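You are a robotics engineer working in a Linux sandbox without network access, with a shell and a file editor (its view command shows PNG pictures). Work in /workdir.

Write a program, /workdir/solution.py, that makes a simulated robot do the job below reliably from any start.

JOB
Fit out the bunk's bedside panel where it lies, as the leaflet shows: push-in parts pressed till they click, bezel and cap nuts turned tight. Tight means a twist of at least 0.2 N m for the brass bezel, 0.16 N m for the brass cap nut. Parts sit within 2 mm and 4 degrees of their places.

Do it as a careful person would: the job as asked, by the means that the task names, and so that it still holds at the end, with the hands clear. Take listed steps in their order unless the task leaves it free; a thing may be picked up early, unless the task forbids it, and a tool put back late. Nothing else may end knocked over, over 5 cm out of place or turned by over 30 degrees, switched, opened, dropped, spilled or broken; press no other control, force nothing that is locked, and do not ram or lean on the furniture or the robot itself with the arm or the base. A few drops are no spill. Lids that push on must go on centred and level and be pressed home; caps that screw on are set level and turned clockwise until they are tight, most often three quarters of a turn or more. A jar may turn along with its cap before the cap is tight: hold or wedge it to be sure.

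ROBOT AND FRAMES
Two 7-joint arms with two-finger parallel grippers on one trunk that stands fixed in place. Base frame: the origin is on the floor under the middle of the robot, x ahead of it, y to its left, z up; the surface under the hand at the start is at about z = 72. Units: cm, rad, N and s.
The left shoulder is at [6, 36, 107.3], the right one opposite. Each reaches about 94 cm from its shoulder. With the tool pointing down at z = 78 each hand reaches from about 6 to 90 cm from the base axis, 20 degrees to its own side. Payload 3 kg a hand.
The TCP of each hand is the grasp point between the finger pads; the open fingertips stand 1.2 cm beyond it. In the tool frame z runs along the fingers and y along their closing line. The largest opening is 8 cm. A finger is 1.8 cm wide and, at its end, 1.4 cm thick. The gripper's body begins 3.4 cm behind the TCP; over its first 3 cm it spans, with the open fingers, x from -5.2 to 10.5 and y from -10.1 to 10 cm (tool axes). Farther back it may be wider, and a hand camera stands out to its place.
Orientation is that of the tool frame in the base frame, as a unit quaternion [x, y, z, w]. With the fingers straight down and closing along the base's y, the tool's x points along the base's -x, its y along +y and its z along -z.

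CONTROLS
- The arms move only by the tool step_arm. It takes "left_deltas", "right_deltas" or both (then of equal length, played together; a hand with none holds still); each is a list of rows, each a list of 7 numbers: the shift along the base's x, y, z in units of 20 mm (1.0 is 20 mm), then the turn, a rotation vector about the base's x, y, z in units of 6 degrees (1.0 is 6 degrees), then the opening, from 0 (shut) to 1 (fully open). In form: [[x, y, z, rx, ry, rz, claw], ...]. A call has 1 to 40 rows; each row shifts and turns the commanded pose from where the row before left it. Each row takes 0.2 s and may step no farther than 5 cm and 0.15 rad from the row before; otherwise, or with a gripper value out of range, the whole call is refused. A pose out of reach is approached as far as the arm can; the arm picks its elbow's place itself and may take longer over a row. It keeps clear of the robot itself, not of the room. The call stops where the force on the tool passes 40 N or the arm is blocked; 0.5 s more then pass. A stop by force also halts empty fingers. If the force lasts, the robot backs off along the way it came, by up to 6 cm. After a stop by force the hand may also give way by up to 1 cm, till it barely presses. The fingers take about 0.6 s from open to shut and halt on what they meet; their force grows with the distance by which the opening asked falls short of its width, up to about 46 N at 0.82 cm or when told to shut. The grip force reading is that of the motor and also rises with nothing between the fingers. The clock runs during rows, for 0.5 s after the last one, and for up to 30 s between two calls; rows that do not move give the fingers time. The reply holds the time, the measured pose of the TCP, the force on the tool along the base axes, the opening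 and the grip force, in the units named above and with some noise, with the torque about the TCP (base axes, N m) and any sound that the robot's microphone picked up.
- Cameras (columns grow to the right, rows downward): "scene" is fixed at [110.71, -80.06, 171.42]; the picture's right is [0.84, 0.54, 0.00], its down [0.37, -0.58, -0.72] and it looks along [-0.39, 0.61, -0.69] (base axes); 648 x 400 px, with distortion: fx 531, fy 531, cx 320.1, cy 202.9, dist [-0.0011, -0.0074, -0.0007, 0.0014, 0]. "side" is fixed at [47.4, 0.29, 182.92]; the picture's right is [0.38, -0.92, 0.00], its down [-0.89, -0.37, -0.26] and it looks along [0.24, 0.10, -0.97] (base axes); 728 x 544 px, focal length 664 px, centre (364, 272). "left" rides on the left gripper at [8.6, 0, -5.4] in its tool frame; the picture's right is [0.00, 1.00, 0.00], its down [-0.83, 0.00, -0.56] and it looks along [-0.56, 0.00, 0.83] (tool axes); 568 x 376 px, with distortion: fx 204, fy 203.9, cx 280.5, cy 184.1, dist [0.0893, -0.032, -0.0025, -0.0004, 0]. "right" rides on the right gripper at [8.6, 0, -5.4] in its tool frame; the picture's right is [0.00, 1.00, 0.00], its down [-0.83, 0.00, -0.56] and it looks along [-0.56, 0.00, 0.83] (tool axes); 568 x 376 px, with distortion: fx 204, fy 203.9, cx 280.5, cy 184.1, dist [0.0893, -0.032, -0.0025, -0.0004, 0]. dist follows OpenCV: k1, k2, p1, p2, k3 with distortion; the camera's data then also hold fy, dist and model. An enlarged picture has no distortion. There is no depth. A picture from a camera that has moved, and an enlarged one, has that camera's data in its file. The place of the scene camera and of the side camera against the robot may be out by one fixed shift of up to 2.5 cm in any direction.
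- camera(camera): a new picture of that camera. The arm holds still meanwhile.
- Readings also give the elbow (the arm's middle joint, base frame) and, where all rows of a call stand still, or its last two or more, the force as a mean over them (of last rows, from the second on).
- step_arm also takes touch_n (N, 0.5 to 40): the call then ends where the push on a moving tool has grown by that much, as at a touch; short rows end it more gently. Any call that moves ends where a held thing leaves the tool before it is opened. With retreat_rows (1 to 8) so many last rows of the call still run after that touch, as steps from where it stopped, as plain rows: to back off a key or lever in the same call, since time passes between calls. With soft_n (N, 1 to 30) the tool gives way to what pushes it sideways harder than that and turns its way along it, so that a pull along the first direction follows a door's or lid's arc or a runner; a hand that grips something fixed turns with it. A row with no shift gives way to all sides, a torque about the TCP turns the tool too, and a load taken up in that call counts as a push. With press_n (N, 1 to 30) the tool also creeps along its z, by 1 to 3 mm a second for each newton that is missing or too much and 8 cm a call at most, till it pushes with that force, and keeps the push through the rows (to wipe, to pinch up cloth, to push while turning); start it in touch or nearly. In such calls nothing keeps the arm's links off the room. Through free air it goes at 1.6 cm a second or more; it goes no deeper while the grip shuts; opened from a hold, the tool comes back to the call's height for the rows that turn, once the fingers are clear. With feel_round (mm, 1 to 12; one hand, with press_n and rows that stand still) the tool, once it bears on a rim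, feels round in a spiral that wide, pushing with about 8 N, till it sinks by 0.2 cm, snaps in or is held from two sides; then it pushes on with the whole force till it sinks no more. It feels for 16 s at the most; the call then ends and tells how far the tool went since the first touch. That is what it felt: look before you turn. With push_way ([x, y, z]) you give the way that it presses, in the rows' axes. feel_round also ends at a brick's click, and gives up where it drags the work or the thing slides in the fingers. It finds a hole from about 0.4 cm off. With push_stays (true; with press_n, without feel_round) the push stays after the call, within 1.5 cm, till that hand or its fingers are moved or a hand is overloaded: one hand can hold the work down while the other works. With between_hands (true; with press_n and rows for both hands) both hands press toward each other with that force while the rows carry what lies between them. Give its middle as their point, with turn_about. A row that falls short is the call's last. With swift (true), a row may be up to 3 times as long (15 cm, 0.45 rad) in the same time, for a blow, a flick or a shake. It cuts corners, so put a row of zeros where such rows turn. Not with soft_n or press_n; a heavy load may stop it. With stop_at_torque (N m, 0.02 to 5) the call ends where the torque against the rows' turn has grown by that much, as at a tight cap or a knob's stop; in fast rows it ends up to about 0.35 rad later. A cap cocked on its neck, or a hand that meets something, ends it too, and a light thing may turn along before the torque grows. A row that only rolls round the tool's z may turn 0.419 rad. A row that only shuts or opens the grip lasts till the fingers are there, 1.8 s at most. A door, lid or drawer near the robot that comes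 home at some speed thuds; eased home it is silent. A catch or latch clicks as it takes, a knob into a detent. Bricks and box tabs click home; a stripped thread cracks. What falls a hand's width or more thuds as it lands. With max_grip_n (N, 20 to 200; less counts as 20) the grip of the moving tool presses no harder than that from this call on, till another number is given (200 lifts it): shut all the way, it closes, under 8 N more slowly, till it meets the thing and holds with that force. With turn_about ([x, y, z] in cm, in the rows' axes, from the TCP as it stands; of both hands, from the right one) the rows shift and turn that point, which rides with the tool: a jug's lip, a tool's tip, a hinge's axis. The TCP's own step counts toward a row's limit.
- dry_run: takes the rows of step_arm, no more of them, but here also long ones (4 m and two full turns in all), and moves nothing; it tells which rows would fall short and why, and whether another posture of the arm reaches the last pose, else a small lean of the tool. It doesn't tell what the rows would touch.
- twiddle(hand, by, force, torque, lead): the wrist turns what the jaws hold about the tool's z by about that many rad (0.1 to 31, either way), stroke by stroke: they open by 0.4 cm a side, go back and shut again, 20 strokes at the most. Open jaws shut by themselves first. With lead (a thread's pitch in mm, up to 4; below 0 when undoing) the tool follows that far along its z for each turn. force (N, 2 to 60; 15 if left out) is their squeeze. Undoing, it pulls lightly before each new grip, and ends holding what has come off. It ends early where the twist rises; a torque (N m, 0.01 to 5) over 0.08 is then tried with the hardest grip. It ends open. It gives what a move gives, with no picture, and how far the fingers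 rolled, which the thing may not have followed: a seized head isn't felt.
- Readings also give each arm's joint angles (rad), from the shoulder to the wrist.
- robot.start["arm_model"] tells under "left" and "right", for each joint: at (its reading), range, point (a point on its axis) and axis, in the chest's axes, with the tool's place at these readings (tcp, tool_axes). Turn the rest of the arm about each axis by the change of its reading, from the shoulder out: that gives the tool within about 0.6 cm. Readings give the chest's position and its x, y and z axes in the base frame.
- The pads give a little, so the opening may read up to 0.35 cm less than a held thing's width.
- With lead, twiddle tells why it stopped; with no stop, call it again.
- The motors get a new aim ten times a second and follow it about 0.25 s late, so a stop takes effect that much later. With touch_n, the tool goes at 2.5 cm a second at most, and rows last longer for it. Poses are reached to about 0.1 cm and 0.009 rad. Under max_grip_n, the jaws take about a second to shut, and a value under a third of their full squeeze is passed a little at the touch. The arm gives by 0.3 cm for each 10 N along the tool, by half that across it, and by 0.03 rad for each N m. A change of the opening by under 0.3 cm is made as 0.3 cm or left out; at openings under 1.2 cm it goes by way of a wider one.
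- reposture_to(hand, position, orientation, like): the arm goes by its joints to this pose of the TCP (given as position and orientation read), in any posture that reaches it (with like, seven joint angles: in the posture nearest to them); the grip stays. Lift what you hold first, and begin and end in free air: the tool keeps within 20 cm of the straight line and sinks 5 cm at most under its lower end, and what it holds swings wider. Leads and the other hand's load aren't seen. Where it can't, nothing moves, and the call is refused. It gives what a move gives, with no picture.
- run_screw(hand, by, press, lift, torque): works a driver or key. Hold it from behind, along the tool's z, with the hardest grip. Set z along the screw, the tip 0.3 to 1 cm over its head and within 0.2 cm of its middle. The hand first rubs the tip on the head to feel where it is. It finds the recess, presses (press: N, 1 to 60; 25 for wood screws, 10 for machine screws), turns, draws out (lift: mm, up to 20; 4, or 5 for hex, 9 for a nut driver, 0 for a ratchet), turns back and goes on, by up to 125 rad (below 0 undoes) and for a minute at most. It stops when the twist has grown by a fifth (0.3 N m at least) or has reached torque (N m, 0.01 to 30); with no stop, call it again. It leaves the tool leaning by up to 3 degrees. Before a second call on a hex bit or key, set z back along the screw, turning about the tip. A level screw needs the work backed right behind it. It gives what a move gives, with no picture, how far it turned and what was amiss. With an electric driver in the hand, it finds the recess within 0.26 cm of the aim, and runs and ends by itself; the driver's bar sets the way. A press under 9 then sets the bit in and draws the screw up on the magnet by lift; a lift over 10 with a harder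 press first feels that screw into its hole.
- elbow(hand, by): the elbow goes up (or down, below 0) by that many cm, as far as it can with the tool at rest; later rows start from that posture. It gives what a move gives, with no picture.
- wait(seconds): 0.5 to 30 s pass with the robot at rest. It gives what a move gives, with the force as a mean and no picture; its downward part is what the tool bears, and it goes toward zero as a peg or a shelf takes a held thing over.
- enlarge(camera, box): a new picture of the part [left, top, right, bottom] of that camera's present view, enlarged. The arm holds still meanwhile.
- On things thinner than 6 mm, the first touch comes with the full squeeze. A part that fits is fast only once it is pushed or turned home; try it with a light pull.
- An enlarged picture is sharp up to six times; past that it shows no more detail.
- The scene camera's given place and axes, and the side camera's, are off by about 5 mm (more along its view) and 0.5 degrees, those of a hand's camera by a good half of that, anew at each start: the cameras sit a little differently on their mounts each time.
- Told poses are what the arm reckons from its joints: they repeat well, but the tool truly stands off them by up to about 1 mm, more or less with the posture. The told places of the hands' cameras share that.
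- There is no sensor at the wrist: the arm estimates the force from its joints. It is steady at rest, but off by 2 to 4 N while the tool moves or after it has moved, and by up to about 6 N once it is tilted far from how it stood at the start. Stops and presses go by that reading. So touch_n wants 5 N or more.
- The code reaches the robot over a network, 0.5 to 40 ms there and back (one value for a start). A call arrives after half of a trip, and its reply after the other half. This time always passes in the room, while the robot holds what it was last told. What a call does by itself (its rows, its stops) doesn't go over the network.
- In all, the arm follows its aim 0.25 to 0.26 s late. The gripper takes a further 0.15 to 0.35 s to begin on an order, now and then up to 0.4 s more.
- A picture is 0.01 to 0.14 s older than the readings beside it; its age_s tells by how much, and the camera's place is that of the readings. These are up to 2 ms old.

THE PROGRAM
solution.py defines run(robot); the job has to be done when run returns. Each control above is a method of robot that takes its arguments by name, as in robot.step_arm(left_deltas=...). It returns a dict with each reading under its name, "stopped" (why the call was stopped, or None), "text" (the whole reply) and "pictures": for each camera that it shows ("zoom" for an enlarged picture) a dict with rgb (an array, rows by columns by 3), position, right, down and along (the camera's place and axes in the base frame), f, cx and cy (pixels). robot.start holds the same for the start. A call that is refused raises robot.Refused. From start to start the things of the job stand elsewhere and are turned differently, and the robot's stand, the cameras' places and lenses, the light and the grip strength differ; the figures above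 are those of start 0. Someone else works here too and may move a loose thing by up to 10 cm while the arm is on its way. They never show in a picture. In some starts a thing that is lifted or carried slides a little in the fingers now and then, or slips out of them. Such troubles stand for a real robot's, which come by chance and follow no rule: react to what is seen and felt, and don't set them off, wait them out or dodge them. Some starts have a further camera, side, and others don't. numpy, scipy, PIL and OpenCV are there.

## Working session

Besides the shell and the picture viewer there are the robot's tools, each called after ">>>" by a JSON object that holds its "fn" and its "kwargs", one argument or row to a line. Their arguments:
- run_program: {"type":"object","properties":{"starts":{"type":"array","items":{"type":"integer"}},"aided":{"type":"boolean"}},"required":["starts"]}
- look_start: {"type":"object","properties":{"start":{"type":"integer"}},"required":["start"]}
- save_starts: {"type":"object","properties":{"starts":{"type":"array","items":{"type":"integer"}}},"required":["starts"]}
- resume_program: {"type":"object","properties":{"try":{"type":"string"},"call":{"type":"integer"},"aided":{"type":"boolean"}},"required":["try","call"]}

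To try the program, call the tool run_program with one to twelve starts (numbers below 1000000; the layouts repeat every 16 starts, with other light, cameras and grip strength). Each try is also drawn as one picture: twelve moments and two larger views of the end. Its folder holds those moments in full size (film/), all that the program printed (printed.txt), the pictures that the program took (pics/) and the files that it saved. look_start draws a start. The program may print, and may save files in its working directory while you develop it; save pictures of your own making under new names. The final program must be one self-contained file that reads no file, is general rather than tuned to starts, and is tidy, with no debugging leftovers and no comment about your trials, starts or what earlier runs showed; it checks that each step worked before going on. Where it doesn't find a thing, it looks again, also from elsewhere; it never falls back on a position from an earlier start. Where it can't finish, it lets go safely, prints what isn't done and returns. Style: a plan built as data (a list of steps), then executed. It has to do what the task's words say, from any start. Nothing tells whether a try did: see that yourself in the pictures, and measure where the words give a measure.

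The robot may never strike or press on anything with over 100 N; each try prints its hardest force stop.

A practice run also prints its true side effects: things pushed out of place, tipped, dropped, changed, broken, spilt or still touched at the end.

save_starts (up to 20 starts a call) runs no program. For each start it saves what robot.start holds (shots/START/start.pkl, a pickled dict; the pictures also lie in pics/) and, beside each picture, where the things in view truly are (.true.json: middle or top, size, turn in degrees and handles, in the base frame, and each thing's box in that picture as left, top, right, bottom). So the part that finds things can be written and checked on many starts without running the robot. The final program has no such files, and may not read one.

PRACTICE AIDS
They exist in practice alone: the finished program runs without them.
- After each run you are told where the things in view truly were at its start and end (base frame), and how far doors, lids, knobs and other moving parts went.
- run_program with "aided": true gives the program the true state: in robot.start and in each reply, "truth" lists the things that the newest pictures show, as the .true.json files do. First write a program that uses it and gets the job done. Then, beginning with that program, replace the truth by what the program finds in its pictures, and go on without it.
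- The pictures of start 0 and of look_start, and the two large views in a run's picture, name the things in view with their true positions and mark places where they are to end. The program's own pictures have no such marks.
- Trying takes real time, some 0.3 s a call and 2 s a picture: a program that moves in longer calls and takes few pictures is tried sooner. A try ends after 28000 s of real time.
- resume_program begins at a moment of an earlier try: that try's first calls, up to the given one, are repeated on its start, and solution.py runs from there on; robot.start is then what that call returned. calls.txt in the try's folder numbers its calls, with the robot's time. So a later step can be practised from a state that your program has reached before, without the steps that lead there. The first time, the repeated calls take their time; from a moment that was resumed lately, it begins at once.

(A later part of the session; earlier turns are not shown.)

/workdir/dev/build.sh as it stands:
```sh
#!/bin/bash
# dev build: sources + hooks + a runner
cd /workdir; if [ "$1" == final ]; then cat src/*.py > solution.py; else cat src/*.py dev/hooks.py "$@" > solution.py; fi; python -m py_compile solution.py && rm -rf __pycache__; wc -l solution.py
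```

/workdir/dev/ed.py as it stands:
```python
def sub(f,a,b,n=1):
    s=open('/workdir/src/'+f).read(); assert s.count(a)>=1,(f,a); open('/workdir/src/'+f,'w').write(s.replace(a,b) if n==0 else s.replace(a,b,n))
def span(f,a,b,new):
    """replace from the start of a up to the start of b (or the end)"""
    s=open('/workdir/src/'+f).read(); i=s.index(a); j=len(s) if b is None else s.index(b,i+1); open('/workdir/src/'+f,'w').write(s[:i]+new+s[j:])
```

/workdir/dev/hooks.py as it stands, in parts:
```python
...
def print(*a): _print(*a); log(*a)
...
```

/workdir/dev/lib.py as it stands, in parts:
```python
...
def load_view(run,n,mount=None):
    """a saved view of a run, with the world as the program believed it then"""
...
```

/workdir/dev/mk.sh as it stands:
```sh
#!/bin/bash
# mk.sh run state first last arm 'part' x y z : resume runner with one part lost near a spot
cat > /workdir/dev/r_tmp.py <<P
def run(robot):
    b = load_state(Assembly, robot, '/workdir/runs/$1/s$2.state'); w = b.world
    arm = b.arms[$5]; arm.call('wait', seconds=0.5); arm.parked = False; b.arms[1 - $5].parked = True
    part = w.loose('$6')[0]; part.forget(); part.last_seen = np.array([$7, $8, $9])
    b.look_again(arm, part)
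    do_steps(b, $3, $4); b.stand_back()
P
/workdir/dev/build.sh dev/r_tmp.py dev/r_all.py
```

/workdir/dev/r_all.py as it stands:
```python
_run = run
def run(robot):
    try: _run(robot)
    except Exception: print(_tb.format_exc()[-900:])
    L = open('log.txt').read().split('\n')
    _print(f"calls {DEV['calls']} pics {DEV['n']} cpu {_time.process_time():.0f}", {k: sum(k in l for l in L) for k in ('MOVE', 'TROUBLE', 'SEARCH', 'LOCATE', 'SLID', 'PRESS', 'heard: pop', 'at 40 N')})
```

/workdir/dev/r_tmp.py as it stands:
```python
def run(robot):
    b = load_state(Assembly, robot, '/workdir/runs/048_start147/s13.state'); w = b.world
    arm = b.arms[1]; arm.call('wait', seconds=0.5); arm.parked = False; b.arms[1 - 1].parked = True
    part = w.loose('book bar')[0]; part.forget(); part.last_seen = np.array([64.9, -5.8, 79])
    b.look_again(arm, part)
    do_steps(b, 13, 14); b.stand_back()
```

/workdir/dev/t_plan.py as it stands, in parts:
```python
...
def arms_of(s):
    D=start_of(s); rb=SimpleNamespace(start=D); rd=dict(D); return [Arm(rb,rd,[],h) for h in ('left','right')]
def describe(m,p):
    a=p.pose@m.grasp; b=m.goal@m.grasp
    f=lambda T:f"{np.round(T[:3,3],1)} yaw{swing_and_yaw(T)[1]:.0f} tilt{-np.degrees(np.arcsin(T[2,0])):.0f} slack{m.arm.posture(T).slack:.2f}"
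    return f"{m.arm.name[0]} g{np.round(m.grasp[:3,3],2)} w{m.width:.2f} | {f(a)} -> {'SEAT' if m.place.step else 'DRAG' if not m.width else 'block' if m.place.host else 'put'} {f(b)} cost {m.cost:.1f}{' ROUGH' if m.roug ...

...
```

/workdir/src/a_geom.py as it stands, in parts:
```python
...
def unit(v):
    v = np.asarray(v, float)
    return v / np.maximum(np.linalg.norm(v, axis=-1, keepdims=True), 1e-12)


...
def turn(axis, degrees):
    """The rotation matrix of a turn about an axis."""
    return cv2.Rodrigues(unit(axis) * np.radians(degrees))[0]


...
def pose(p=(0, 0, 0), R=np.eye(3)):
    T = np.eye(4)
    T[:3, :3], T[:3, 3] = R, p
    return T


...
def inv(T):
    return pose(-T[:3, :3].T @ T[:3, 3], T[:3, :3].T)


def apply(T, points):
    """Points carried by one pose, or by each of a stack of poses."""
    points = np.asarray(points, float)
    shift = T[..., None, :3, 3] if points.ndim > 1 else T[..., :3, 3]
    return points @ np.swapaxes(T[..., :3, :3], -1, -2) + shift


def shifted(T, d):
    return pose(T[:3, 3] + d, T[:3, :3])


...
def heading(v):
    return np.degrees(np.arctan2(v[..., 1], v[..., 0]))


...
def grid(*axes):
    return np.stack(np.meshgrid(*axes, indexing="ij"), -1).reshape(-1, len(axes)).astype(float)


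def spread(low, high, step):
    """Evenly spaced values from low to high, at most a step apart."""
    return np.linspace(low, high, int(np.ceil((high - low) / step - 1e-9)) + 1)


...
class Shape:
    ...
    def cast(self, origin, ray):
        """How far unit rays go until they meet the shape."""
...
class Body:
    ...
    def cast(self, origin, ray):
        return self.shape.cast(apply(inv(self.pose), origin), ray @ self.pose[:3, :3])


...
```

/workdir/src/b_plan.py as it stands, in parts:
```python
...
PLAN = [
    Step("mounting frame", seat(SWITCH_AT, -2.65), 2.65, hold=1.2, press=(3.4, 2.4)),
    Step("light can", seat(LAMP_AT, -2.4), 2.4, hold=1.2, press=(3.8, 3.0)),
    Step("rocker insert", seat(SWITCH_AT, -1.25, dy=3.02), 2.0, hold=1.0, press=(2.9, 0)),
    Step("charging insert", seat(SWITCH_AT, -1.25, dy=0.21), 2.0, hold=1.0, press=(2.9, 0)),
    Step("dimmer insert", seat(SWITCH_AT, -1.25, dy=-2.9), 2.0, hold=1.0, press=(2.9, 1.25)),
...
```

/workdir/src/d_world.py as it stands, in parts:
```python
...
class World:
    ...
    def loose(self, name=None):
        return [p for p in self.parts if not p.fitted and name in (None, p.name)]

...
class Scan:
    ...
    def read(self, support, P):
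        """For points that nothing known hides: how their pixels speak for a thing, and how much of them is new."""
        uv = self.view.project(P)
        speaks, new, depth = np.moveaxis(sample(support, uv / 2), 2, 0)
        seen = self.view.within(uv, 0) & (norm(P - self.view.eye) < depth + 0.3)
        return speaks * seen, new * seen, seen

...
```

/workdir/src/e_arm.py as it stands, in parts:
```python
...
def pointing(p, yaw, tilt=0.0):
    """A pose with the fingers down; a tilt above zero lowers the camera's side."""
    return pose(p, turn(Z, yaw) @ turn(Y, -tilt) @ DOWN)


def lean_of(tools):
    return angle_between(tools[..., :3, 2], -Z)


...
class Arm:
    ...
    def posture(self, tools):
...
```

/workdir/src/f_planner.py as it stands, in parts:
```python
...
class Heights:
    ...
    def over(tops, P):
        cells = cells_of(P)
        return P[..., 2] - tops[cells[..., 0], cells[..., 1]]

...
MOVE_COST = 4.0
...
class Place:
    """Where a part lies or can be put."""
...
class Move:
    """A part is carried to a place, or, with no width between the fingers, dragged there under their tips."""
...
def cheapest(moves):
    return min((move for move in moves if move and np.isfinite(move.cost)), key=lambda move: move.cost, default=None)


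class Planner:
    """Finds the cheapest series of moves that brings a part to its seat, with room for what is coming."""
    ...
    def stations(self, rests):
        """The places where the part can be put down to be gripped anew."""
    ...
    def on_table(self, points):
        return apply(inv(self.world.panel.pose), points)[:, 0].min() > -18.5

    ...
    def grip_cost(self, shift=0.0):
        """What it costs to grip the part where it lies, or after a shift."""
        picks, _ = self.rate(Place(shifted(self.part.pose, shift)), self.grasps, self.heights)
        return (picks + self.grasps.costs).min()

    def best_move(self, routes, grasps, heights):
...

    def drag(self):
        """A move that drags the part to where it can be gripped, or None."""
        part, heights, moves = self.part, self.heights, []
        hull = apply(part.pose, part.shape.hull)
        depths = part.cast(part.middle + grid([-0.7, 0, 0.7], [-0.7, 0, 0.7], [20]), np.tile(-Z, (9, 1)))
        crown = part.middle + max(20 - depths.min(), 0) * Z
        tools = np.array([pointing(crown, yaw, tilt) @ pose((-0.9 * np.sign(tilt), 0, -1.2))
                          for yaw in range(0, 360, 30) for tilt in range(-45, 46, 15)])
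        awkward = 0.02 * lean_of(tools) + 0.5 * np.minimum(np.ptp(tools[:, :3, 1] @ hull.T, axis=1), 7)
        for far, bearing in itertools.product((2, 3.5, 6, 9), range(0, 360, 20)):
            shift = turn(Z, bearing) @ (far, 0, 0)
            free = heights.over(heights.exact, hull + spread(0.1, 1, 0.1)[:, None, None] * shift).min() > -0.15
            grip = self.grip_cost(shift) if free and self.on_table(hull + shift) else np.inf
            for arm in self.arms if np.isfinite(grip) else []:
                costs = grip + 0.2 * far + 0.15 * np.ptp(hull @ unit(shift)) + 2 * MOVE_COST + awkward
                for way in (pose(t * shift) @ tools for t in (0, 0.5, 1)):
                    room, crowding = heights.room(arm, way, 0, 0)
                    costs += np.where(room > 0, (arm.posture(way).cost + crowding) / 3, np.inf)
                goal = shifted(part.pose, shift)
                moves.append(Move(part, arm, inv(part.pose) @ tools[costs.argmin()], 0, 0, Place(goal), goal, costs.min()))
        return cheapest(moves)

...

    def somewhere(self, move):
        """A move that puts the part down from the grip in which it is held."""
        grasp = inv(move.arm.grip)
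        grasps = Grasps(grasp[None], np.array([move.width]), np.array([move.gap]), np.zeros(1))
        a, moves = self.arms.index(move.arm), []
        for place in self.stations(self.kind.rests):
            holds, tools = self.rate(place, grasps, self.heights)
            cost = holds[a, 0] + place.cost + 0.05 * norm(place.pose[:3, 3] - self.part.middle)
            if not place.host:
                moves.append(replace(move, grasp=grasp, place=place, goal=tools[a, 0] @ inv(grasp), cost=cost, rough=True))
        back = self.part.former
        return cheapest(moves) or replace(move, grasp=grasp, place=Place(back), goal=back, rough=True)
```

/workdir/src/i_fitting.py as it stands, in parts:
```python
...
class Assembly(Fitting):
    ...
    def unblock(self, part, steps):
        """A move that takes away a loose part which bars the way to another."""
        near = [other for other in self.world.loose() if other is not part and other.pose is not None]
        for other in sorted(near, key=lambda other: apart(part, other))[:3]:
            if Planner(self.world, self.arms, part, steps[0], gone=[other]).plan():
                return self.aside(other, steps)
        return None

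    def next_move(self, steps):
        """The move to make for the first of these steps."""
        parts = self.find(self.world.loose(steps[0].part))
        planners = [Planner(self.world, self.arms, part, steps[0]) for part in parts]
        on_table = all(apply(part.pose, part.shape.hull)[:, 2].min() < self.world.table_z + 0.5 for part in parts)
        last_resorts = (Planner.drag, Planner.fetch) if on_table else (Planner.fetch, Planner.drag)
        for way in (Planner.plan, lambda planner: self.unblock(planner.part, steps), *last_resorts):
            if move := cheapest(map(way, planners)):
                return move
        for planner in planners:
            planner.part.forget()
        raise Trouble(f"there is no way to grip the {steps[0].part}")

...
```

```bash
cd /workdir; grep -nE "TROUBLE|^MOVE|SLID|SEARCH|LOCATE|PRESS|at 40 N" runs/050_start147/log.txt | cut -c1-200; sed -n '/^MOVE/,$p' runs/050_start147/log.txt | sed -n 20,75p | cut -c1-170
```

```text
15:LOCATE book bar views[180, 181, 182] spot[65.4  -0.41 76.02] -> [64.99 -5.26 79.02] up[ 0.28  0.96 -0.04] x-95 z176 score48.8 cover0.37 q0.90 15.7s
17:MOVE book bar r g[6.  1.3 0.5] w1.00 | [ 64.51 -10.64  81.94] y85.7 t-16.1 r-2.0 -> put [ 66.06 -52.49  74.18] y90.0 t-0.0 r-0.0 cost 6.1
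42:MOVE book bar r g[0.  2.1 0.5] w0.00 | [ 66.08 -46.52  74.98] y90.0 t0.0 r0.0 -> DRAG [ 68.08 -46.52  74.98] y90.0 t0.0 r0.0 cost 10.1 ROUGH
69:LOCATE book bar views[190, 191, 192] spot[ 67.33 -45.59  72.87] -> [ 67.37 -46.57  72.76] up[0.   1.   0.02] x90 z-0 score79.0 cover0.83 q0.93 16.2s
70:MOVE book bar r g[-3.   1.3  0.5] w1.00 | [ 67.33 -49.57  74.05] y89.8 t0.2 r-0.9 -> put [ 67.56 -49.09  74.18] y120.0 t-0.0 r0.0 cost 5.3
82:TROUBLE in carry : the book bar slipped out of the fingers
99:LOCATE book bar views[197, 198, 199] spot[ 67.49 -46.67  72.87] -> [ 67.53 -46.75  72.78] up[-0.    1.    0.02] x89 z-1 score80.8 cover0.82 q0.94 18.1s
100:MOVE book bar r g[-0.01  2.1   0.54] w0.00 | [ 67.53 -46.75  74.88] y90.0 t0.0 r-0.0 -> DRAG [ 65.53 -46.75  74.88] y90.0 t0.0 r-0.0 cost 10.8 ROUGH
126:LOCATE book bar views[204, 205, 206] spot[ 66.65 -46.19  72.87] -> [ 66.67 -46.76  72.84] up[-0.01  1.    0.03] x89 z-1 score79.3 cover0.82 q0.93 18.5s
127:MOVE book bar r g[-0.02  2.1   0.55] w0.00 | [ 66.67 -46.76  74.94] y90.0 t-0.0 r0.0 -> DRAG [ 68.67 -46.76  74.94] y90.0 t-0.0 r0.0 cost 10.6 ROUGH
152:LOCATE book bar views[211, 212, 213] spot[ 67.85 -46.15  72.87] -> [ 67.87 -46.85  72.86] up[-0.    1.    0.02] x89 z-1 score79.9 cover0.82 q0.93 17.7s
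153:MOVE book bar r g[-0.    2.1   0.54] w0.00 | [ 67.87 -46.85  74.96] y90.0 t0.0 r-0.0 -> DRAG [ 65.87 -46.85  74.96] y90.0 t0.0 r-0.0 cost 10.7 ROUGH
178:LOCATE book bar views[218, 219, 220] spot[ 67.1  -45.39  72.87] -> [ 67.12 -46.89  72.86] up[0.   1.   0.07] x89 z-1 score71.2 cover0.85 q0.92 16.1s
179:MOVE book bar r g[0.   2.1  0.65] w0.00 | [ 67.12 -46.89  74.96] y90.0 t-0.0 r-0.0 -> DRAG [ 65.12 -46.89  74.96] y90.0 t-0.0 r-0.0 cost 11.5 ROUGH
204:LOCATE book bar views[225, 226, 227] spot[ 66.34 -45.95  72.87] -> [ 66.31 -46.86  72.87] up[0.   1.   0.03] x89 z-1 score79.1 cover0.81 q0.93 16.5s
205:MOVE book bar r g[0.   2.1  0.56] w0.00 | [ 66.31 -46.86  74.97] y90.0 t0.0 r0.0 -> DRAG [ 68.31 -46.86  74.97] y90.0 t0.0 r0.0 cost 10.7 ROUGH
230:LOCATE book bar views[232, 233, 234] spot[ 67.44 -46.2   72.87] -> [ 67.46 -46.86  72.83] up[0.   1.   0.02] x88 z-2 score79.6 cover0.82 q0.93 16.2s
231:MOVE book bar r g[0.   2.1  0.54] w0.00 | [ 67.46 -46.86  74.93] y90.0 t-0.0 r0.0 -> DRAG [ 65.46 -46.86  74.93] y90.0 t-0.0 r0.0 cost 10.9 ROUGH
256:LOCATE book bar views[239, 240, 241] spot[ 66.62 -45.6   72.87] -> [ 66.53 -46.85  72.89] up[-0.    1.    0.05] x-92 z178 score73.0 cover0.72 q0.88 16.7s
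257:MOVE book bar r g[-0.    2.1   0.61] w0.00 | [ 66.53 -46.85  74.99] y90.0 t0.0 r0.0 -> DRAG [ 68.53 -46.85  74.99] y90.0 t0.0 r0.0 cost 11.0 ROUGH
282:LOCATE book bar views[246, 247, 248] spot[ 67.78 -46.22  72.87] -> [ 67.82 -46.85  72.8 ] up[-0.    1.    0.02] x88 z-2 score78.7 cover0.83 q0.92 17.7s
283:MOVE book bar r g[-0.01  2.1   0.54] w0.00 | [ 67.82 -46.85  74.9 ] y90.0 t-0.0 r-0.0 -> DRAG [ 65.82 -46.85  74.9 ] y90.0 t-0.0 r-0.0 cost 11.1 ROUGH
309:LOCATE book bar views[253, 254, 255] spot[ 67.06 -44.88  72.87] -> [ 66.98 -46.83  72.87] up[-0.    1.    0.02] x-92 z178 score77.3 cover0.77 q0.95 17.0s
310:MOVE book bar r g[-0.    2.1   0.53] w0.00 | [ 66.98 -46.83  74.97] y90.0 t0.0 r-0.0 -> DRAG [ 64.98 -46.83  74.97] y90.0 t0.0 r-0.0 cost 10.9 ROUGH
335:LOCATE book bar views[260, 261, 262] spot[ 65.95 -47.09  72.87] -> [ 65.96 -47.06  72.84] up[0.   1.   0.03] x87 z-3 score77.7 cover0.84 q0.90 16.6s
336:MOVE book bar r g[0.01 2.1  0.57] w0.00 | [ 65.96 -47.06  74.94] y90.0 t-0.0 r-0.0 -> DRAG [ 67.96 -47.06  74.94] y90.0 t-0.0 r-0.0 cost 11.2 ROUGH
361:LOCATE book bar views[267, 268, 269] spot[ 67.23 -46.4   72.87] -> [ 67.21 -46.81  72.9 ] up[0. 1. 0.] x-93 z177 score79.4 cover0.79 q0.94 17.2s
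362:MOVE book bar r g[0.01 2.1  0.51] w0.00 | [ 67.21 -46.81  75.  ] y90.0 t0.0 r0.0 -> DRAG [ 65.21 -46.81  75.  ] y90.0 t0.0 r0.0 cost 10.9 ROUGH
387:LOCATE book bar views[274, 275, 276] spot[ 66.48 -46.7   72.87] -> [ 66.48 -46.78  72.88] up[-0.    1.    0.02] x87 z-3 score79.0 cover0.81 q0.92 17.3s
388:MOVE book bar r g[-0.01  2.1   0.55] w0.00 | [ 66.48 -46.78  74.98] y90.0 t-0.0 r-0.0 -> DRAG [ 68.48 -46.78  74.98] y90.0 t-0.0 r-0.0 cost 11.0 ROUGH
413:LOCATE book bar views[281, 282, 283] spot[ 67.66 -46.16  72.87] -> [ 67.63 -46.5   72.85] up[0.   1.   0.02] x-93 z177 score76.6 cover0.76 q0.91 18.3s
414:MOVE book bar r g[0.   2.1  0.53] w0.00 | [ 67.63 -46.5   74.96] y90.0 t0.0 r0.0 -> DRAG [ 65.63 -46.5   74.96] y90.0 t0.0 r0.0 cost 10.9 ROUGH
439:LOCATE book bar views[288, 289, 290] spot[ 66.77 -45.58  72.87] -> [ 66.71 -46.82  72.84] up[0.   1.   0.01] x88 z-2 score77.5 cover0.81 q0.92 18.8s
   #707 1430s r step2  -> [ 66.01 -52.49  76.94] y90.2 t-0.0 r-0.2 w0.94 F[-0.3  1.5 -0.3] M[-0.22  0.11  0.11] 
   #708 1433s r step9 {'touch_n': 7} -> [ 66.06 -52.49  74.13] y89.9 t-0.1 r0.1 w0.94 F[-0.8  1.5  3.3] M[-0.28  0.09  0.06] 
   #709 1434s r step2  -> [ 66.06 -52.49  74.13] y89.9 t-0.1 r0.2 w0.94 F[-0.2  1.1  0.2] M[-0.36  0.09  0.07] 
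      let go at [ -5.48 -38.03  -2.25] tilt90.0
   #710 1435s r step3  -> [ 66.06 -52.49  74.13] y89.9 t-0.1 r0.2 w2.04 F[-0.2  1.2 -0.2] M[-0.3   0.07  0.08] 
   #711 1436s r step2  -> [ 65.99 -52.48  76.19] y89.9 t-0.1 r0.2 w2.04 F[0.5 0.2 0.3] M[-0.09  0.11  0.06] 
MOVE book bar r g[0.  2.1 0.5] w0.00 | [ 66.08 -46.52  74.98] y90.0 t0.0 r0.0 -> DRAG [ 68.08 -46.52  74.98] y90.0 t0.0 r0.0 cost 10.1 ROUGH
   #712 1447s r step2  -> [ 65.97 -52.45  77.55] y89.9 t-0.1 r0.2 w2.04 F[ 0.2  1.2 -0.5] M[-0.23 -0.02  0.13] 
   #713 1449s r step5  -> [ 66.15 -46.51  81.97] y89.9 t-0.1 r0.2 w7.99 F[-0.2  2.3  0.8] M[-0.32  0.06 -0.08] 
   #714 v186 r zoom1.4 
      fit ['book bar'] views[186] shift[-0.01 -0.04 -0.01] turn[ 0.01 -0.   -0.01] q0.93 len733 
   #715 1451s r step2  -> [ 66.04 -46.59  82.  ] y89.8 t0.1 r-0.4 w6.79 F[-0.1  1.7  0.8] M[-0.31  0.11  0.02] 
   #716 1452s r step2 {'max_grip_n': 200} -> [ 66.04 -46.59  82.01] y89.8 t0.1 r-0.4 w0.00 F[0.1 1.7 0.6] M[-0.31  0.13  0.03] 
   #717 1453s r step4  -> [ 66.04 -46.6   75.6 ] y90.4 t-0.1 r0.2 w0.00 F[0.1 2.1 0.1] M[-0.35  0.03 -0.03] 
   #718 v187 r zoom1.2 
      fit ['book bar'] views[187] shift[ 0.01  0.   -0.01] turn[ 0.1  0.  -0. ] q0.90 len605 
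   #719 1454s r step2  -> [ 66.14 -46.48  75.28] y89.8 t0.1 r-0.2 w0.00 F[-0.7  1.2  0. ] M[-0.3   0.04  0.13] 
   #720 1456s r step3 {'touch_n': 7} -> [ 66.14 -46.58  75.04] y89.8 t0.3 r0.2 w0.00 F[-0.1  1.   1. ] M[-0.21 -0.03  0.06] stopped in row 3 (right hand): TOUCH; 
   #721 1457s r step5 {'press_n': 7, 'push_way': [0, 0, -1]} -> [ 66.19 -46.58  75.04] y89.8 t0.2 r0.2 w0.00 F[-2.   1.4  7. ] M[-0.24  0.03  0.03] 
   #722 1460s r step8 {'press_n': 7, 'push_way': [0, 0, -1]} -> [ 68.14 -46.5   74.98] y89.8 t0.2 r0.2 w0.00 F[-2.6  1.2  8. ] M[-0.37  0.14  0.06] 
   #723 1461s r step4  -> [ 68.17 -46.56  82.81] y89.8 t0.3 r0.2 w0.00 F[-1.3  0.8  0.6] M[-0.19  0.    0.07] 
   #724 1463s r step2  -> [ 68.17 -46.56  82.76] y89.8 t0.3 r0.2 w7.95 F[-1.4  1.6  0.2] M[-0.33 -0.13 -0.03] 
FORGET book bar [ 68.08 -46.52  72.88]
   #725 v188 r zoom1.0 
   #726 v189 r zoom1.5 
      identify brown 29 at[ 67.25 -49.35  71.97]: book bar [ 67.33 -45.59  72.87] up[-0.  1.  0.] x-90 z180 score73.8 cover0.85 q0.87 sight1.00 good=True 1.7s
   #727 1469s r step17  -> [ 67.25 -45.6   85.89] y-8.9 t-15.1 r-0.3 w7.95 F[-0.8  1.6 -0.7] M[-0.26 -0.09 -0.05] 
   #728 v190 r zoom1.5 
   #729 1473s r step15  -> [ 67.47 -45.61  85.87] y71.4 t-10.2 r0.3 w7.95 F[-0.8  1.3  0.3] M[-0.31  0.04  0.09] 
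   #730 v191 r zoom1.4 
   #731 1478s r step24  -> [ 67.16 -45.61  85.88] y-79.3 t-9.6 r-0.1 w7.95 F[ 0.4  1.4 -0.9] M[-0.11  0.08  0.  ] 
   #732 v192 r zoom1.4 
FORGET book bar [ 67.33 -45.59  72.87]
LOCATE book bar views[190, 191, 192] spot[ 67.33 -45.59  72.87] -> [ 67.37 -46.57  72.76] up[0.   1.   0.02] x90 z-0 score79.0 cover0.83 q0.93 16.2s
MOVE book bar r g[-3.   1.3  0.5] w1.00 | [ 67.33 -49.57  74.05] y89.8 t0.2 r-0.9 -> put [ 67.56 -49.09  74.18] y120.0 t-0.0 r0.0 cost 5.3
   #733 1510s r step25  -> [ 67.42 -49.55  81.05] y90.2 t0.1 r-1.1 w7.95 F[-0.2  0.1  0.6] M[-0.21  0.07 -0.01] 
   #734 v193 r zoom1.5 
      fit ['book bar'] views[193] shift[-0.02  0.09 -0.  ] turn[ 0.03 -0.   -0.07] q0.94 len752 
   #735 1512s r step2  -> [ 67.29 -49.45  81.08] y89.5 t0.2 r-1.0 w2.00 F[-0.4  1.1  0.9] M[-0.22 -0.04 -0.02] 
   #736 1514s r step3  -> [ 67.33 -49.42  75.58] y89.7 t0.2 r-0.9 w2.00 F[-0.5  1.6 -0.1] M[-0.33 -0.04  0.01] 
   #737 v194 r zoom1.3 
      fit ['book bar'] views[194] shift[-0.    0.   -0.01] turn[0.02 0.   0.04] q0.94 len756 
   #738 1515s r step2  -> [ 67.25 -49.56  75.3 ] y89.7 t0.2 r-0.9 w2.00 F[ 0.   1.1 -0.8] M[-0.3   0.03  0.03] 
   #739 1516s r step3 {'touch_n': 10} -> [ 67.36 -49.49  73.97] y89.7 t0.2 r-0.9 w2.00 F[-0.9  0.7  0.7] M[-0.16 -0.03  0.14] 
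   #740 1518s r step4 {'max_grip_n': 20} -> [ 67.36 -49.49  73.97] y89.7 t0.2 r-0.9 w0.94 F[-1.   0.6  0.7] M[-0.16 -0.04  0.14] 
   #741 1520s r step2  -> [ 67.33 -49.49  76.57] y89.7 t0.2 r-1.0 w0.50 F[ 0.3  1.1 -0.2] M[-0.24 -0.03  0.02] stopped in row 2 (right hand): the held thing left the tool
TROUBLE in carry : the book bar slipped out of the fingers
RECOVER
   #742 1522s r step10  -> [ 67.33 -49.5   76.57] y89.7 t0.2 r-1.0 w0.00 F[ 0.6  1.5 -0.1] M[-0.25  0.01  0.06] 
   #743 1523s r step3  -> [ 67.33 -49.5   76.57] y89.7 t0.2 r-1.0 w2.00 F[ 0.6  1.7 -0.2] M[-0.26  0.01  0.05] 
   #744 1525s r step4  -> [ 67.32 -49.48  84.56] y89.7 t0.2 r-1.0 w2.00 F[-0.7  2.2 -0.1] M[-0.39 -0.02  0.02] 
   #745 1526s r step2  -> [ 67.33 -49.49  84.57] y89.7 t0.2 r-1.0 w7.95 F[-0.9  2.1 -0.1] M[-0.37 -0.04  0.02] 
FORGET book bar [ 67.37 -46.48  75.35]
   #746 v195 r zoom1.0 
   #747 v196 r zoom1.6 
      identify brown 26 at[ 67.5  -49.33  71.97]: book bar [ 67.49 -46.67  72.87] up[-0.  1.  0.] x-91 z179 score60.6 cover0.91 q0.93 sight1.00 good=True 1.1s
```

```bash
cd /workdir; cat src/h_hands.py
```

```text
# ---------------------------------------------------- taking up and carrying

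class Hands(Bench):
    """Takes parts up, brings them over their places and lets them go."""

    def sight(self, arm, part, shift, degrees, least):
        """Corrects the pose of a lying part from close by, and makes sure that it lies the way it was thought to."""
        view = arm.zoom(apply(part.pose, part.shape.corners), 2 * shift + 0.4)
        others = self.world.bodies([part])
        fit = settle_lying([view], part, others, shift, degrees)
        if fit.length < 150:
            return True
        part.pose = fit.move @ part.pose
        if fit.quality < (0.3 if part.examined else least) or Scan(view, self.world, [part]).shows(part) is False:
            raise Trouble(f"the {part.name} is not where it was")
        if part.kind.mistakes:
            poses = part.pose @ part.kind.mistakes
            fits = [settle_lying([view], part.at(T), others, 0.06, 0.5) for T in poses]
            part.doubts += np.array([other.evidence - fit.evidence for other in fits]) / view.scale(part.middle)
            if part.doubts.max() > 1.0:
                likelier = part.doubts.argmax()
                part.pose, part.doubts = fits[likelier].move @ poses[likelier], 0.0
                return False
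        return True

    def approach(self, move):
        """Brings the hand close over a part; gives the pose to go down to, or None if the part lies another way."""
        arm, part = move.arm, move.part
        entry = inv(part.pose) @ way_in(part, part.pose @ move.grasp, move.gap) if move.width else move.grasp
        self.travel(arm, Heights(self.world).clear_above(arm, part.pose @ entry, 7), OPEN)
        if not self.sight(arm, part, 0.25, 3.0, 0.55):
            return None
        tool = part.pose @ entry
        above = min(depth_below(part, tool, move.gap), 4.5)
        self.reach(arm, raised(tool, arm.pose[2, 3] - tool[2, 3]), move.gap)
        arm.open_to(move.gap)
        self.reach(arm, raised(tool, above + 0.7))
        if not self.sight(arm, part, 0.08, 1.0, 0.35):
            return None
        tool = part.pose @ entry
        self.reach(arm, raised(tool, above + 0.3))
        return tool

    def drag(self, move):
        """Pulls a part along under the shut fingertips, and looks where it has got to."""
        arm, part = move.arm, move.part
        if (tool := self.approach(move)) is not None:
            arm.go(raised(tool, -0.2), stride=0.3, touch_n=7)
            arm.stay(5, press_n=7, push_way=[0, 0, -1])
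            goal = shifted(arm.pose, (move.goal - part.pose)[:3, 3] * [1, 1, 0])
            arm.go(goal, stride=0.3, press_n=7, push_way=[0, 0, -1])
            part.pose = move.goal
            self.look_again(arm, part)

    def look_again(self, arm, part):
        """Draws the empty hand up from a part whose pose is in doubt, and looks for it."""
        self.reach(arm, Heights(self.world).clear_above(arm, arm.pose, 8))
        arm.stay(2, OPEN)
        part.forget()
        self.take_stock(arm.wide())
        self.find([part])
        if not part.examined:
            self.examine(part, part.middle)

    def pick(self, move):
        """Takes a part up; gives False if it turns out to lie another way."""
        arm, part = move.arm, move.part
        if (entry := self.approach(move)) is None:
            return False
        tool = part.pose @ move.grasp
        part.failures.append(tool)
        for goal in (entry, tool):
            for _ in range(2):
                if norm(arm.pose[:3, 3] - goal[:3, 3]) > 0.15:
                    arm.go(goal, stride=0.8, touch_n=10)
            if norm(arm.pose[:3, 3] - goal[:3, 3]) > 0.3:
                raise Trouble(f"the fingers met something beside the {part.name}")
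        off = apply(inv(tool), arm.pose[:3, 3])
        arm.stay(4, 0.0, max_grip_n=CARRYING_GRIP)
        if not -0.5 < arm.opening - move.width < 0.3:
            raise Trouble(f"the {part.name} was not gripped")
        arm.held, arm.grip, part.former = part, shifted(inv(move.grasp), off * [-1, 0, -1]), part.pose
        if not move.entered or self.draw_out(arm, move):
            self.reach(arm, raised(arm.pose, 2.5))
        part.failures.pop()
        part.examined = False
        return True

    @staticmethod
    def draw_out(arm, move):
        """Takes the held part out of its hole again, with too light a pull to lift the panel; gives whether it came."""
        start = arm.pose
        if all(arm.go(raised(start, move.place.travel), stride=0.3, touch_n=7)["stopped"] for _ in range(2)):
            arm.go(start, stride=0.3, touch_n=10)
            return False
        return True

    def check_grip(self, arm, view):
        """Corrects the pose of the held part in the hand, in which it may have slid or swivelled."""
        part, others, pads = arm.held, self.world.bodies([arm.held]), arm.pose @ pose(0.5 * Z)

        def fitted(view, sigma, slide=np.eye(4)):
            first = pads @ slide @ inv(pads)
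            fit = Fitter([view], [part.at(first @ part.pose)], others, pads, twist_spread(*sigma)).best()
            return replace(fit, move=fit.move @ first)

        def likelier(usual, *unusual):
            """The usual fit, unless another one is clearly better and clearly different."""
            other = max(unusual, key=lambda fit: fit.evidence)
            change = inv(pads) @ other.move @ pads
            differs = norm(change[:3, 3]) > 0.04 * part.shape.radius or norm(rotvec(change[:3, :3])) > 0.045
            return other if differs and other.evidence > usual.evidence + 0.15 * usual.length else usual

        firm, loose = ((0.08, 0.04, 0.06), (0.4, 0.6, 0.4)), ((0.3, 0.04, 0.3), (0.5, 7, 0.5))
        fit = likelier(fitted(view, firm), fitted(view, loose))
        if fit.quality < 0.55:
            view = arm.zoom(apply(part.pose, part.shape.corners), SLIDE)
            fit = likelier(fitted(view, firm), *[fitted(view, loose, pose(z * Z, turn(Y, swivel)))
                                                 for z in spread(0, SLIDE, 0.8) for swivel in (0, -15, 15, -30, 30)])
        if fit.quality < 0.3:
            raise Trouble(f"the {part.name} does not sit in the fingers as it should")
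        part.pose = fit.move @ part.pose
        arm.grip = inv(arm.pose) @ part.pose

    def check_place(self, view, host, spot, doubt, since=np.eye(4)):
        """The motion that takes a host, with the parts fitted to it, to where a view shows it near a spot."""
        world = self.world
        hosts = [host] + [part for part in world.parts if part.fitted and host is world.panel]
        sigma = twist_spread((doubt, doubt, 0.01), (0.02, 0.02, 0.3))
        seen = [body.at(since @ body.pose) for body in hosts]
        return Fitter([view], seen, world.bodies(hosts), pose(spot), sigma).best().move @ since

    def line_up(self, arm, move):
        """Brings the held part just over its hole, by pictures that show both; gives the tool's pose for its goal."""
        part, place, correction = arm.held, move.place, np.eye(4)
        self.travel(arm, raised(move.goal, place.travel + SLIDE) @ inv(arm.grip))
        for height, doubt in ((0.6, 0.15), (0.3, 0.06)):
            corners = [apply(T, part.shape.corners) for T in (part.pose, raised(move.goal, place.travel - 1))]
            view = arm.zoom(np.vstack(corners), 0.7)
            self.check_grip(arm, view)
            correction = self.check_place(view, place.host, move.goal[:3, 3], doubt, correction)
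            self.reach(arm, raised(correction @ move.goal, place.travel + height) @ inv(arm.grip))
        return correction @ move.goal @ inv(arm.grip)

    def let_go(self, arm, part, gap):
        """Opens the fingers and draws them off."""
        arm.held = None
        arm.stay(3, gap)
        if not np.allclose(behind := way_in(part, arm.pose, gap), arm.pose):
            self.reach(arm, behind)
        self.reach(arm, raised(arm.pose, depth_below(part, arm.pose, gap) + 1.2))

    def put_down(self, arm, move):
        """Sets the held part on a level surface."""
        part = arm.held
        self.travel(arm, raised(move.goal, SLIDE) @ inv(arm.grip))
        if not move.rough:
            self.check_grip(arm, arm.zoom(apply(part.pose, part.shape.corners), 0.9))
        tool = move.goal @ inv(arm.grip)
        (room,), _ = Heights(self.world, [part]).room(arm, tool[None], move.width, move.gap)
        if not move.rough and (room < -0.4 or np.isinf(arm.posture(tool).cost)):
            raise Trouble(f"the {part.name} cannot be put down there with this grip")
        self.reach(arm, raised(tool, SLIDE))
        for _ in range(2):
            if arm.pose[2, 3] > tool[2, 3] + 0.15:
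                arm.go(raised(tool, -0.2), stride=0.4, touch_n=7)
        arm.go(raised(arm.pose, 0.15))
        part.pose = shifted(move.goal, (part.middle - apply(move.goal, part.shape.middle)) * [1, 1, 0])
        self.let_go(arm, part, move.gap)


def way_in(part, tool, gap):
    """The nearest pose, at a grasp or behind it, that the fingers reach from straight above without meeting the part."""
    for back in spread(0, 3, 0.3):
        behind = tool @ pose(-back * Z)
        fingers = finger_points(behind[None], gap, gap) + spread(0, 4, 0.2)[:, None, None] * Z
        if part.shape.distance(apply(inv(part.pose), fingers)).min() > (0.15 if back else -0.1):
            return behind
    return tool


def depth_below(part, tool, gap):
    """How far the fingertips reach down past the top of a part."""
    return max(apply(part.pose, part.shape.hull)[:, 2].max() - finger_points(tool[None], 0, gap)[0, :, 2].min(), 0)
```

```bash
cd /workdir/dev; export PYTHONPATH=.:$PYTHONPATH; cat > /tmp/e1.py <<'E'
from ed import *
sub('i_fitting.py','''        on_table = all(apply(part.pose, part.shape.hull)[:, 2].min() < self.world.table_z + 0.5 for part in parts)
        last_resorts = (Planner.drag, Planner.fetch) if on_table else (Planner.fetch, Planner.drag)
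        for way in (Planner.plan, lambda planner: self.unblock(planner.part, steps), *last_resorts):
''','''        for way in (Planner.plan, Planner.topple, lambda planner: self.unblock(planner.part, steps), Planner.drag):
''')
s=open('/workdir/src/f_planner.py').read()
a=s.index('    def drag(self):'); b=s.index('    def somewhere(self, move):')
s=s[:a]+'''    def fingertips(self, yaws, tilts):
        """Tools whose shut fingertips rest on top of the part."""
        part = self.part
        depths = part.cast(part.middle + grid([-0.7, 0, 0.7], [-0.7, 0, 0.7], [20]), np.tile(-Z, (9, 1)))
        crown = part.middle + max(20 - depths.min(), 0) * Z
        return np.array([pointing(crown, yaw, tilt) @ pose((-0.9 * np.sign(tilt), 0, -1.2))
                         for yaw in yaws for tilt in tilts])

    def can_slide(self, shift):
        hull = apply(self.part.pose, self.part.shape.hull)
        way = hull + spread(0.1, 1, 0.1)[:, None, None] * shift
        return self.heights.over(self.heights.exact, way).min() > -0.15 and self.on_table(hull + shift)

    def stroke(self, tools, shift, costs):
        """The cheapest move that pulls the part along under one of these tools, or None."""
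        part, goal, moves = self.part, shifted(self.part.pose, shift), []
        for arm in self.arms:
            totals = costs + 2 * MOVE_COST
            for way in (pose(t * shift) @ tools for t in (0, 0.5, 1)):
                room, crowding = self.heights.room(arm, way, 0, 0)
                totals = totals + np.where(room > 0, (arm.posture(way).cost + crowding) / 3, np.inf)
            moves.append(Move(part, arm, inv(part.pose) @ tools[totals.argmin()], 0, 0, Place(goal), goal, totals.min()))
        return cheapest(moves)

    def drag(self):
        """A move that drags the part to where it can be gripped, or None."""
        hull, moves = apply(self.part.pose, self.part.shape.hull), []
        tools = self.fingertips(range(0, 360, 30), range(-45, 46, 15))
        awkward = 0.02 * lean_of(tools) + 0.5 * np.minimum(np.ptp(tools[:, :3, 1] @ hull.T, axis=1), 7)
        for far, bearing in itertools.product((2, 3.5, 6, 9), range(0, 360, 20)):
            shift = turn(Z, bearing) @ (far, 0, 0)
            if self.can_slide(shift) and np.isfinite(grip := self.grip_cost(shift)):
                moves.append(self.stroke(tools, shift, grip + 0.2 * far + 0.15 * np.ptp(hull @ unit(shift)) + awkward))
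        return cheapest(moves)

    def topple(self):
        """For a bar that stands on its edge: a move that tips it over, or one that takes it to where that can be done."""
        upright, across = abs(self.part.pose[2, 1]), unit(self.part.pose[:3, 2] * [1, 1, 0])
        if self.part.name != "book bar" or upright < 0.7:
            return None
        tools = self.fingertips([heading(across), heading(-across)], (-25, 25))
        ways = [way for way in (across, -across) if upright > 0.99 and self.can_slide(5 * way)]
        routes = [(place.cost, place) for place in self.stations(self.kind.rests)]
        return (cheapest(self.stroke(tools, 2 * way, 0.0) for way in ways)
                or self.best_move(routes, self.grasps, self.heights))

'''+s[b:]
open('/workdir/src/f_planner.py','w').write(s)
E
python /tmp/e1.py; grep -n "def unit" -A3 ../src/a_geom.py; grep -n "fetch" -r ../src . --include=*.py | head
cat > /tmp/tb.py <<'E'
from t_case import *
v,w=load_view('049_start147',190); p=w.loose('book bar')[0]
T=pickle.load(open('/tmp/barpose.pkl','rb'))
arms=arms_of(3)
p.pose=T
for i in range(3):
  for way in (Planner.plan,Planner.topple):
    t=time.time(); mv=way(Planner(w,arms,p,PLAN[13])); print('  ',way.__name__, mv and describe(mv,p), f'{time.time()-t:.1f}s')
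  if not mv.width: break
  p.pose=mv.goal
E
python /tmp/tb.py
```

```text
24:def unit(v):
25-    v = np.asarray(v, float)
26-    return v / np.maximum(np.linalg.norm(v, axis=-1, keepdims=True), 1e-12)
27-
./t_bar.py:6:    for way in (Planner.plan,Planner.drag,Planner.fetch):
   plan None 4.0s
   topple r g[6.  1.3 0.5] w1.00 | [ 65.6 -10.8  81.9] yaw84 tilt-16 slack13.34 -> put [ 66.1 -52.5  74.2] yaw90 tilt-0 slack17.03 cost 6.2 0.4s
   plan None 2.3s
   topple r g[3.  0.7 0.5] w1.00 | [ 66.1 -49.5  73.6] yaw90 tilt-0 slack17.59 -> put [ 67.6 -49.1  73.6] yaw120 tilt-0 slack16.25 cost 5.1 0.4s
   plan None 2.6s
   topple r g[0.   2.37 0.81] w0.00 | [ 65.8 -46.6  75.2] yaw30 tilt-25 slack11.50 -> DRAG [ 64.1 -47.6  75.2] yaw30 tilt-25 slack13.08 cost 8.0 ROUGH 0.1s
```

```bash
cd /workdir; sed -i 's/self.can_slide(5 \* way)/self.can_slide(3.5 * way)/' src/f_planner.py; grep -nE " 143[4-9]| 144[0-9]" runs/050_start147/calls.txt | cut -c1-120 | head; tail -3 runs/050_start147/calls.txt | cut -c1-120; dev/mk.sh 048_start147 13 13 14 1 'book bar' 66.1 -46.5 73
```

```text
728:728 1435.1 s step_arm
729:729 1436.0 s step_arm
730:730 1447.3 s step_arm
731:731 1449.4 s step_arm
732:732 1449.5 s enlarge
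1018 2333.6 s enlarge
1019 2339.1 s step_arm
1020 2339.1 s enlarge
2531 solution.py
```

>>> {"fn": "resume_program", "kwargs": {
  "try": "050_start147",
  "call": 729
}}

```text
start 147: the program ran to its end; ended at 2280 s after 317 calls; force stops 0; side effects: none; picture: runs/051_start147/film.png
truly, at the start (base frame, cm): opal lens middle [56.2, 27.2, 72.6], turned 78.0 degrees; ledge board middle [83.4, 23.5, 74.9], turned -90.0 degrees; book bar middle [54.8, -14.4, 72.5], turned 79.0 degrees; light can middle [57.8, 15.5, 73.9], turned -173.0 degrees; lamp module middle [66.1, 30.7, 73.4], turned -17.0 degrees; brass bezel middle [67.3, 22.8, 73.5], turned -81.0 degrees; mounting frame middle [65.9, -60.9, 73.7], turned -1.0 degrees; rocker insert middle [92.7, -45.9, 72.8], turned -9.0 degrees; charging insert middle [85.2, -48.8, 73.0], turned -100.0 degrees; dimmer insert middle [88.2, -35.2, 73.2], turned -159.0 degrees; switch cover middle [63.3, -36.9, 72.6], turned -87.0 degrees; dimmer knob middle [87.5, -43.2, 72.8], turned -88.0 degrees; left ledge bracket middle [75.9, 28.5, 76.7], turned -90.0 degrees; brass cap nut middle [59.3, -49.0, 72.9], turned -91.0 degrees; right ledge bracket middle [75.9, 18.5, 76.7], turned -90.0 degrees; brass cap nut middle [54.3, -33.8, 72.9], turned 109.0 degrees
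truly, at the end (base frame, cm): opal lens middle [76.9, 1.9, 77.4], turned 92.0 degrees; ledge board middle [63.2, -3.5, 77.6], turned -90.0 degrees; book bar middle [66.3, -46.7, 72.9], turned 120.0 degrees; brass bezel middle [76.9, 1.9, 76.9], turned -13.0 degrees; rocker insert middle [77.4, -14.6, 75.4], turned -90.0 degrees; charging insert middle [77.4, -17.4, 75.4], turned -90.0 degrees; dimmer insert middle [77.4, -20.5, 75.9], turned -90.0 degrees; switch cover middle [77.4, -17.6, 75.7], turned -90.0 degrees; dimmer knob middle [77.4, -20.5, 77.6], turned -163.0 degrees; left ledge bracket middle [65.2, 6.4, 78.0], turned -90.0 degrees; brass cap nut middle [59.3, -49.0, 72.9], turned -91.0 degrees; right ledge bracket middle [65.2, -13.6, 78.0], turned -90.0 degrees; brass cap nut middle [54.3, -33.8, 72.9], turned 109.0 degrees; turned peg middle [72.5, -42.4, 73.0], turned 153.0 degrees; turned peg middle [87.9, -24.9, 73.0], turned 92.0 degrees; bedside panel middle [71.9, -8.6, 74.1], turned -90.0 degrees
Traceback (most recent call last):
  File "solution.py", line 2528, in run
    try: _run(robot)
         ~~~~^^^^^^^
  File "solution.py", line 2525, in run
    do_steps(b, 13, 14); b.stand_back()
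    ~~~~~~~~^^^^^^^^^^^
  File "solution.py", line 2480, in do_steps
    for n in range(first, last): b.complete(PLAN[n:])
                                 ~~~~~~~~~~^^^^^^^^^^
  File "solution.py", line 2485, in g
    try: r = f(self, *a, **k)
             ~^^^^^^^^^^^^^^^
  File "solution.py", line 2385, in complete
    raise trouble or Trouble(f"the {steps[0].part} does not get to its seat")
<run_path>.Trouble: the book bar does not get to its seat

calls 998 pics 290 cpu 410 {'MOVE': 16, 'TROUBLE': 1, 'SEARCH': 0, 'LOCATE': 16, 'SLID': 0, 'PRESS': 0, 'heard: pop': 0, 'at 40 N': 0}
```

```bash
cd /workdir; grep -nE "TROUBLE|^MOVE|SLID|SEARCH|LOCATE|PRESS|at 40 N" runs/051_start147/log.txt | cut -c1-170 | head -12; awk '/DRAG/{n++} n==2' runs/051_start147/log.txt | head -20 | cut -c1-170
```

```text
15:LOCATE book bar views[180, 181, 182] spot[ 66.08 -46.59  72.87] -> [ 66.12 -46.63  72.81] up[0.   1.   0.03] x90 z-0 score79.4 cover0.79 q0.94 18.2s
17:MOVE book bar r g[0.01 2.38 0.25] w0.00 | [ 65.81 -46.63  75.18] y-0.0 t-25.0 r-0.0 -> DRAG [ 63.81 -46.63  75.18] y-0.0 t-25.0 r-0.0 cost 8.1 ROUGH
43:LOCATE book bar views[187, 188, 189] spot[ 66.12 -46.66  72.86] -> [ 66.13 -46.65  72.78] up[-0.    1.    0.02] x90 z-0 score79.3 cover0.78 q0.94 18.9s
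44:MOVE book bar r g[-3.   0.7  0.5] w1.00 | [ 66.1  -49.64  73.49] y89.9 t-0.3 r-1.2 -> put [ 67.56 -49.09  73.58] y120.0 t-0.0 r0.0 cost 5.5
68:MOVE book bar r g[-0.    2.37  0.19] w0.00 | [ 65.82 -46.58  75.24] y30.0 t-25.0 r-0.0 -> DRAG [ 64.09 -47.58  75.24] y30.0 t-25.0 r-0.0 cost 8.0 ROUGH
95:LOCATE book bar views[197, 198, 199] spot[ 66.2  -46.55  72.86] -> [ 66.18 -46.53  72.86] up[-0.    1.    0.01] x120 z30 score80.3 cover0.74 q0.95 19.1s
96:MOVE book bar r g[-0.    2.37  0.21] w0.00 | [ 65.91 -46.69  75.23] y30.0 t-25.0 r0.0 -> DRAG [ 64.18 -47.69  75.23] y30.0 t-25.0 r0.0 cost 8.0 ROUGH
121:LOCATE book bar views[204, 205, 206] spot[ 66.23 -46.53  72.86] -> [ 66.18 -46.56  72.91] up[0.   1.   0.01] x120 z30 score79.5 cover0.73 q0.95 18.5s
122:MOVE book bar r g[0.   2.38 0.21] w0.00 | [ 65.91 -46.72  75.28] y30.0 t-25.0 r-0.0 -> DRAG [ 64.18 -47.71  75.28] y30.0 t-25.0 r-0.0 cost 8.0 ROUGH
147:LOCATE book bar views[211, 212, 213] spot[ 66.39 -46.84  72.87] -> [ 66.18 -46.56  72.87] up[0.   1.   0.01] x120 z30 score80.2 cover0.73 q0.95 18.8s
148:MOVE book bar r g[0.   2.37 0.21] w0.00 | [ 65.91 -46.71  75.24] y30.0 t-25.0 r0.0 -> DRAG [ 64.18 -47.71  75.24] y30.0 t-25.0 r0.0 cost 8.0 ROUGH
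173:LOCATE book bar views[218, 219, 220] spot[ 66.27 -46.6   72.87] -> [ 66.24 -46.61  72.95] up[0.01 1.   0.01] x120 z30 score77.9 cover0.71 q0.94 19.7s
MOVE book bar r g[-0.    2.37  0.19] w0.00 | [ 65.82 -46.58  75.24] y30.0 t-25.0 r-0.0 -> DRAG [ 64.09 -47.58  75.24] y30.0 t-25.0 r-0.0 cost 8.0 ROUGH
   #731 1560s r step2  -> [ 67.56 -49.07  78.02] y120.0 t-0.1 r-0.3 w1.96 F[-0.7  0.9 -1.1] M[-0.29  0.02  0.02] 
   #732 1564s r step17  -> [ 65.85 -46.54  82.26] y30.2 t-24.8 r-0.0 w7.97 F[-0.2  1.2  0.1] M[-0.19 -0.09  0.05] 
   #733 v193 r zoom2.1 
      fit ['book bar'] views[193] shift[ 0.09 -0.09 -0.01] turn[ 0.03 -0.09 -0.11] q0.94 len1690 
   #734 1566s r step2  -> [ 65.88 -46.68  82.21] y29.7 t-25.3 r0.1 w5.96 F[0.3 1.5 0.2] M[-0.21 -0.02  0.08] 
   #735 1567s r step2 {'max_grip_n': 200} -> [ 65.88 -46.68  82.21] y29.7 t-25.3 r0.1 w0.00 F[ 0.   1.5 -0.1] M[-0.21 -0.03  0.08] 
   #736 1569s r step4  -> [ 65.88 -46.69  75.97] y30.3 t-24.7 r-0.0 w0.00 F[0.4 1.1 0.6] M[-0.28 -0.06  0.14] 
   #737 v194 r zoom1.4 
      fit ['book bar'] views[194] shift[ 0.02  0.03 -0.02] turn[ 0.08 -0.08  0.01] q0.92 len1547 
   #738 1570s r step2  -> [ 65.91 -46.61  75.56] y29.7 t-24.7 r-0.0 w0.00 F[0.5 1.1 0.2] M[-0.33 -0.02  0.08] 
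   #739 1571s r step3 {'touch_n': 7} -> [ 65.98 -46.62  75.29] y29.7 t-24.7 r-0.0 w0.00 F[-0.4  0.9  1.1] M[-0.22  0.01  0.13] stopped in row 3 (right hand): TOUCH; 
   #740 1573s r step5 {'press_n': 7, 'push_way': [0, 0, -1]} -> [ 66.03 -46.58  75.31] y29.7 t-24.6 r-0.0 w0.00 F[-1.7  1.6  6.9] M[-0.21  0.04  0.12] 
   #741 1575s r step8 {'press_n': 7, 'push_way': [0, 0, -1]} -> [ 64.16 -47.5   74.36] y29.7 t-24.7 r-0.0 w0.00 F[1.  1.7 0. ] M[-0.21  0.12  0.17] 
   #742 1576s r step4  -> [ 64.15 -47.56  82.34] y29.7 t-24.7 r-0.0 w0.00 F[-0.6  1.4  0.5] M[-0.31 -0.04  0.15] 
   #743 1578s r step2  -> [ 64.15 -47.55  82.32] y29.7 t-24.7 r-0.0 w7.97 F[-0.5  1.7  0.5] M[-0.35 -0.03  0.16] 
FORGET book bar [ 64.35 -47.43  72.88]
   #744 v195 r zoom1.0 
   #745 v196 r zoom2.1 
      identify brown 40 at[ 66.46 -46.26  71.97]: book bar [ 66.2  -46.55  72.86] up[-0.  1. -0.] x-60 z-150 score77.8 cover0.73 q0.94 sight0.89 good=True 1.7s
```

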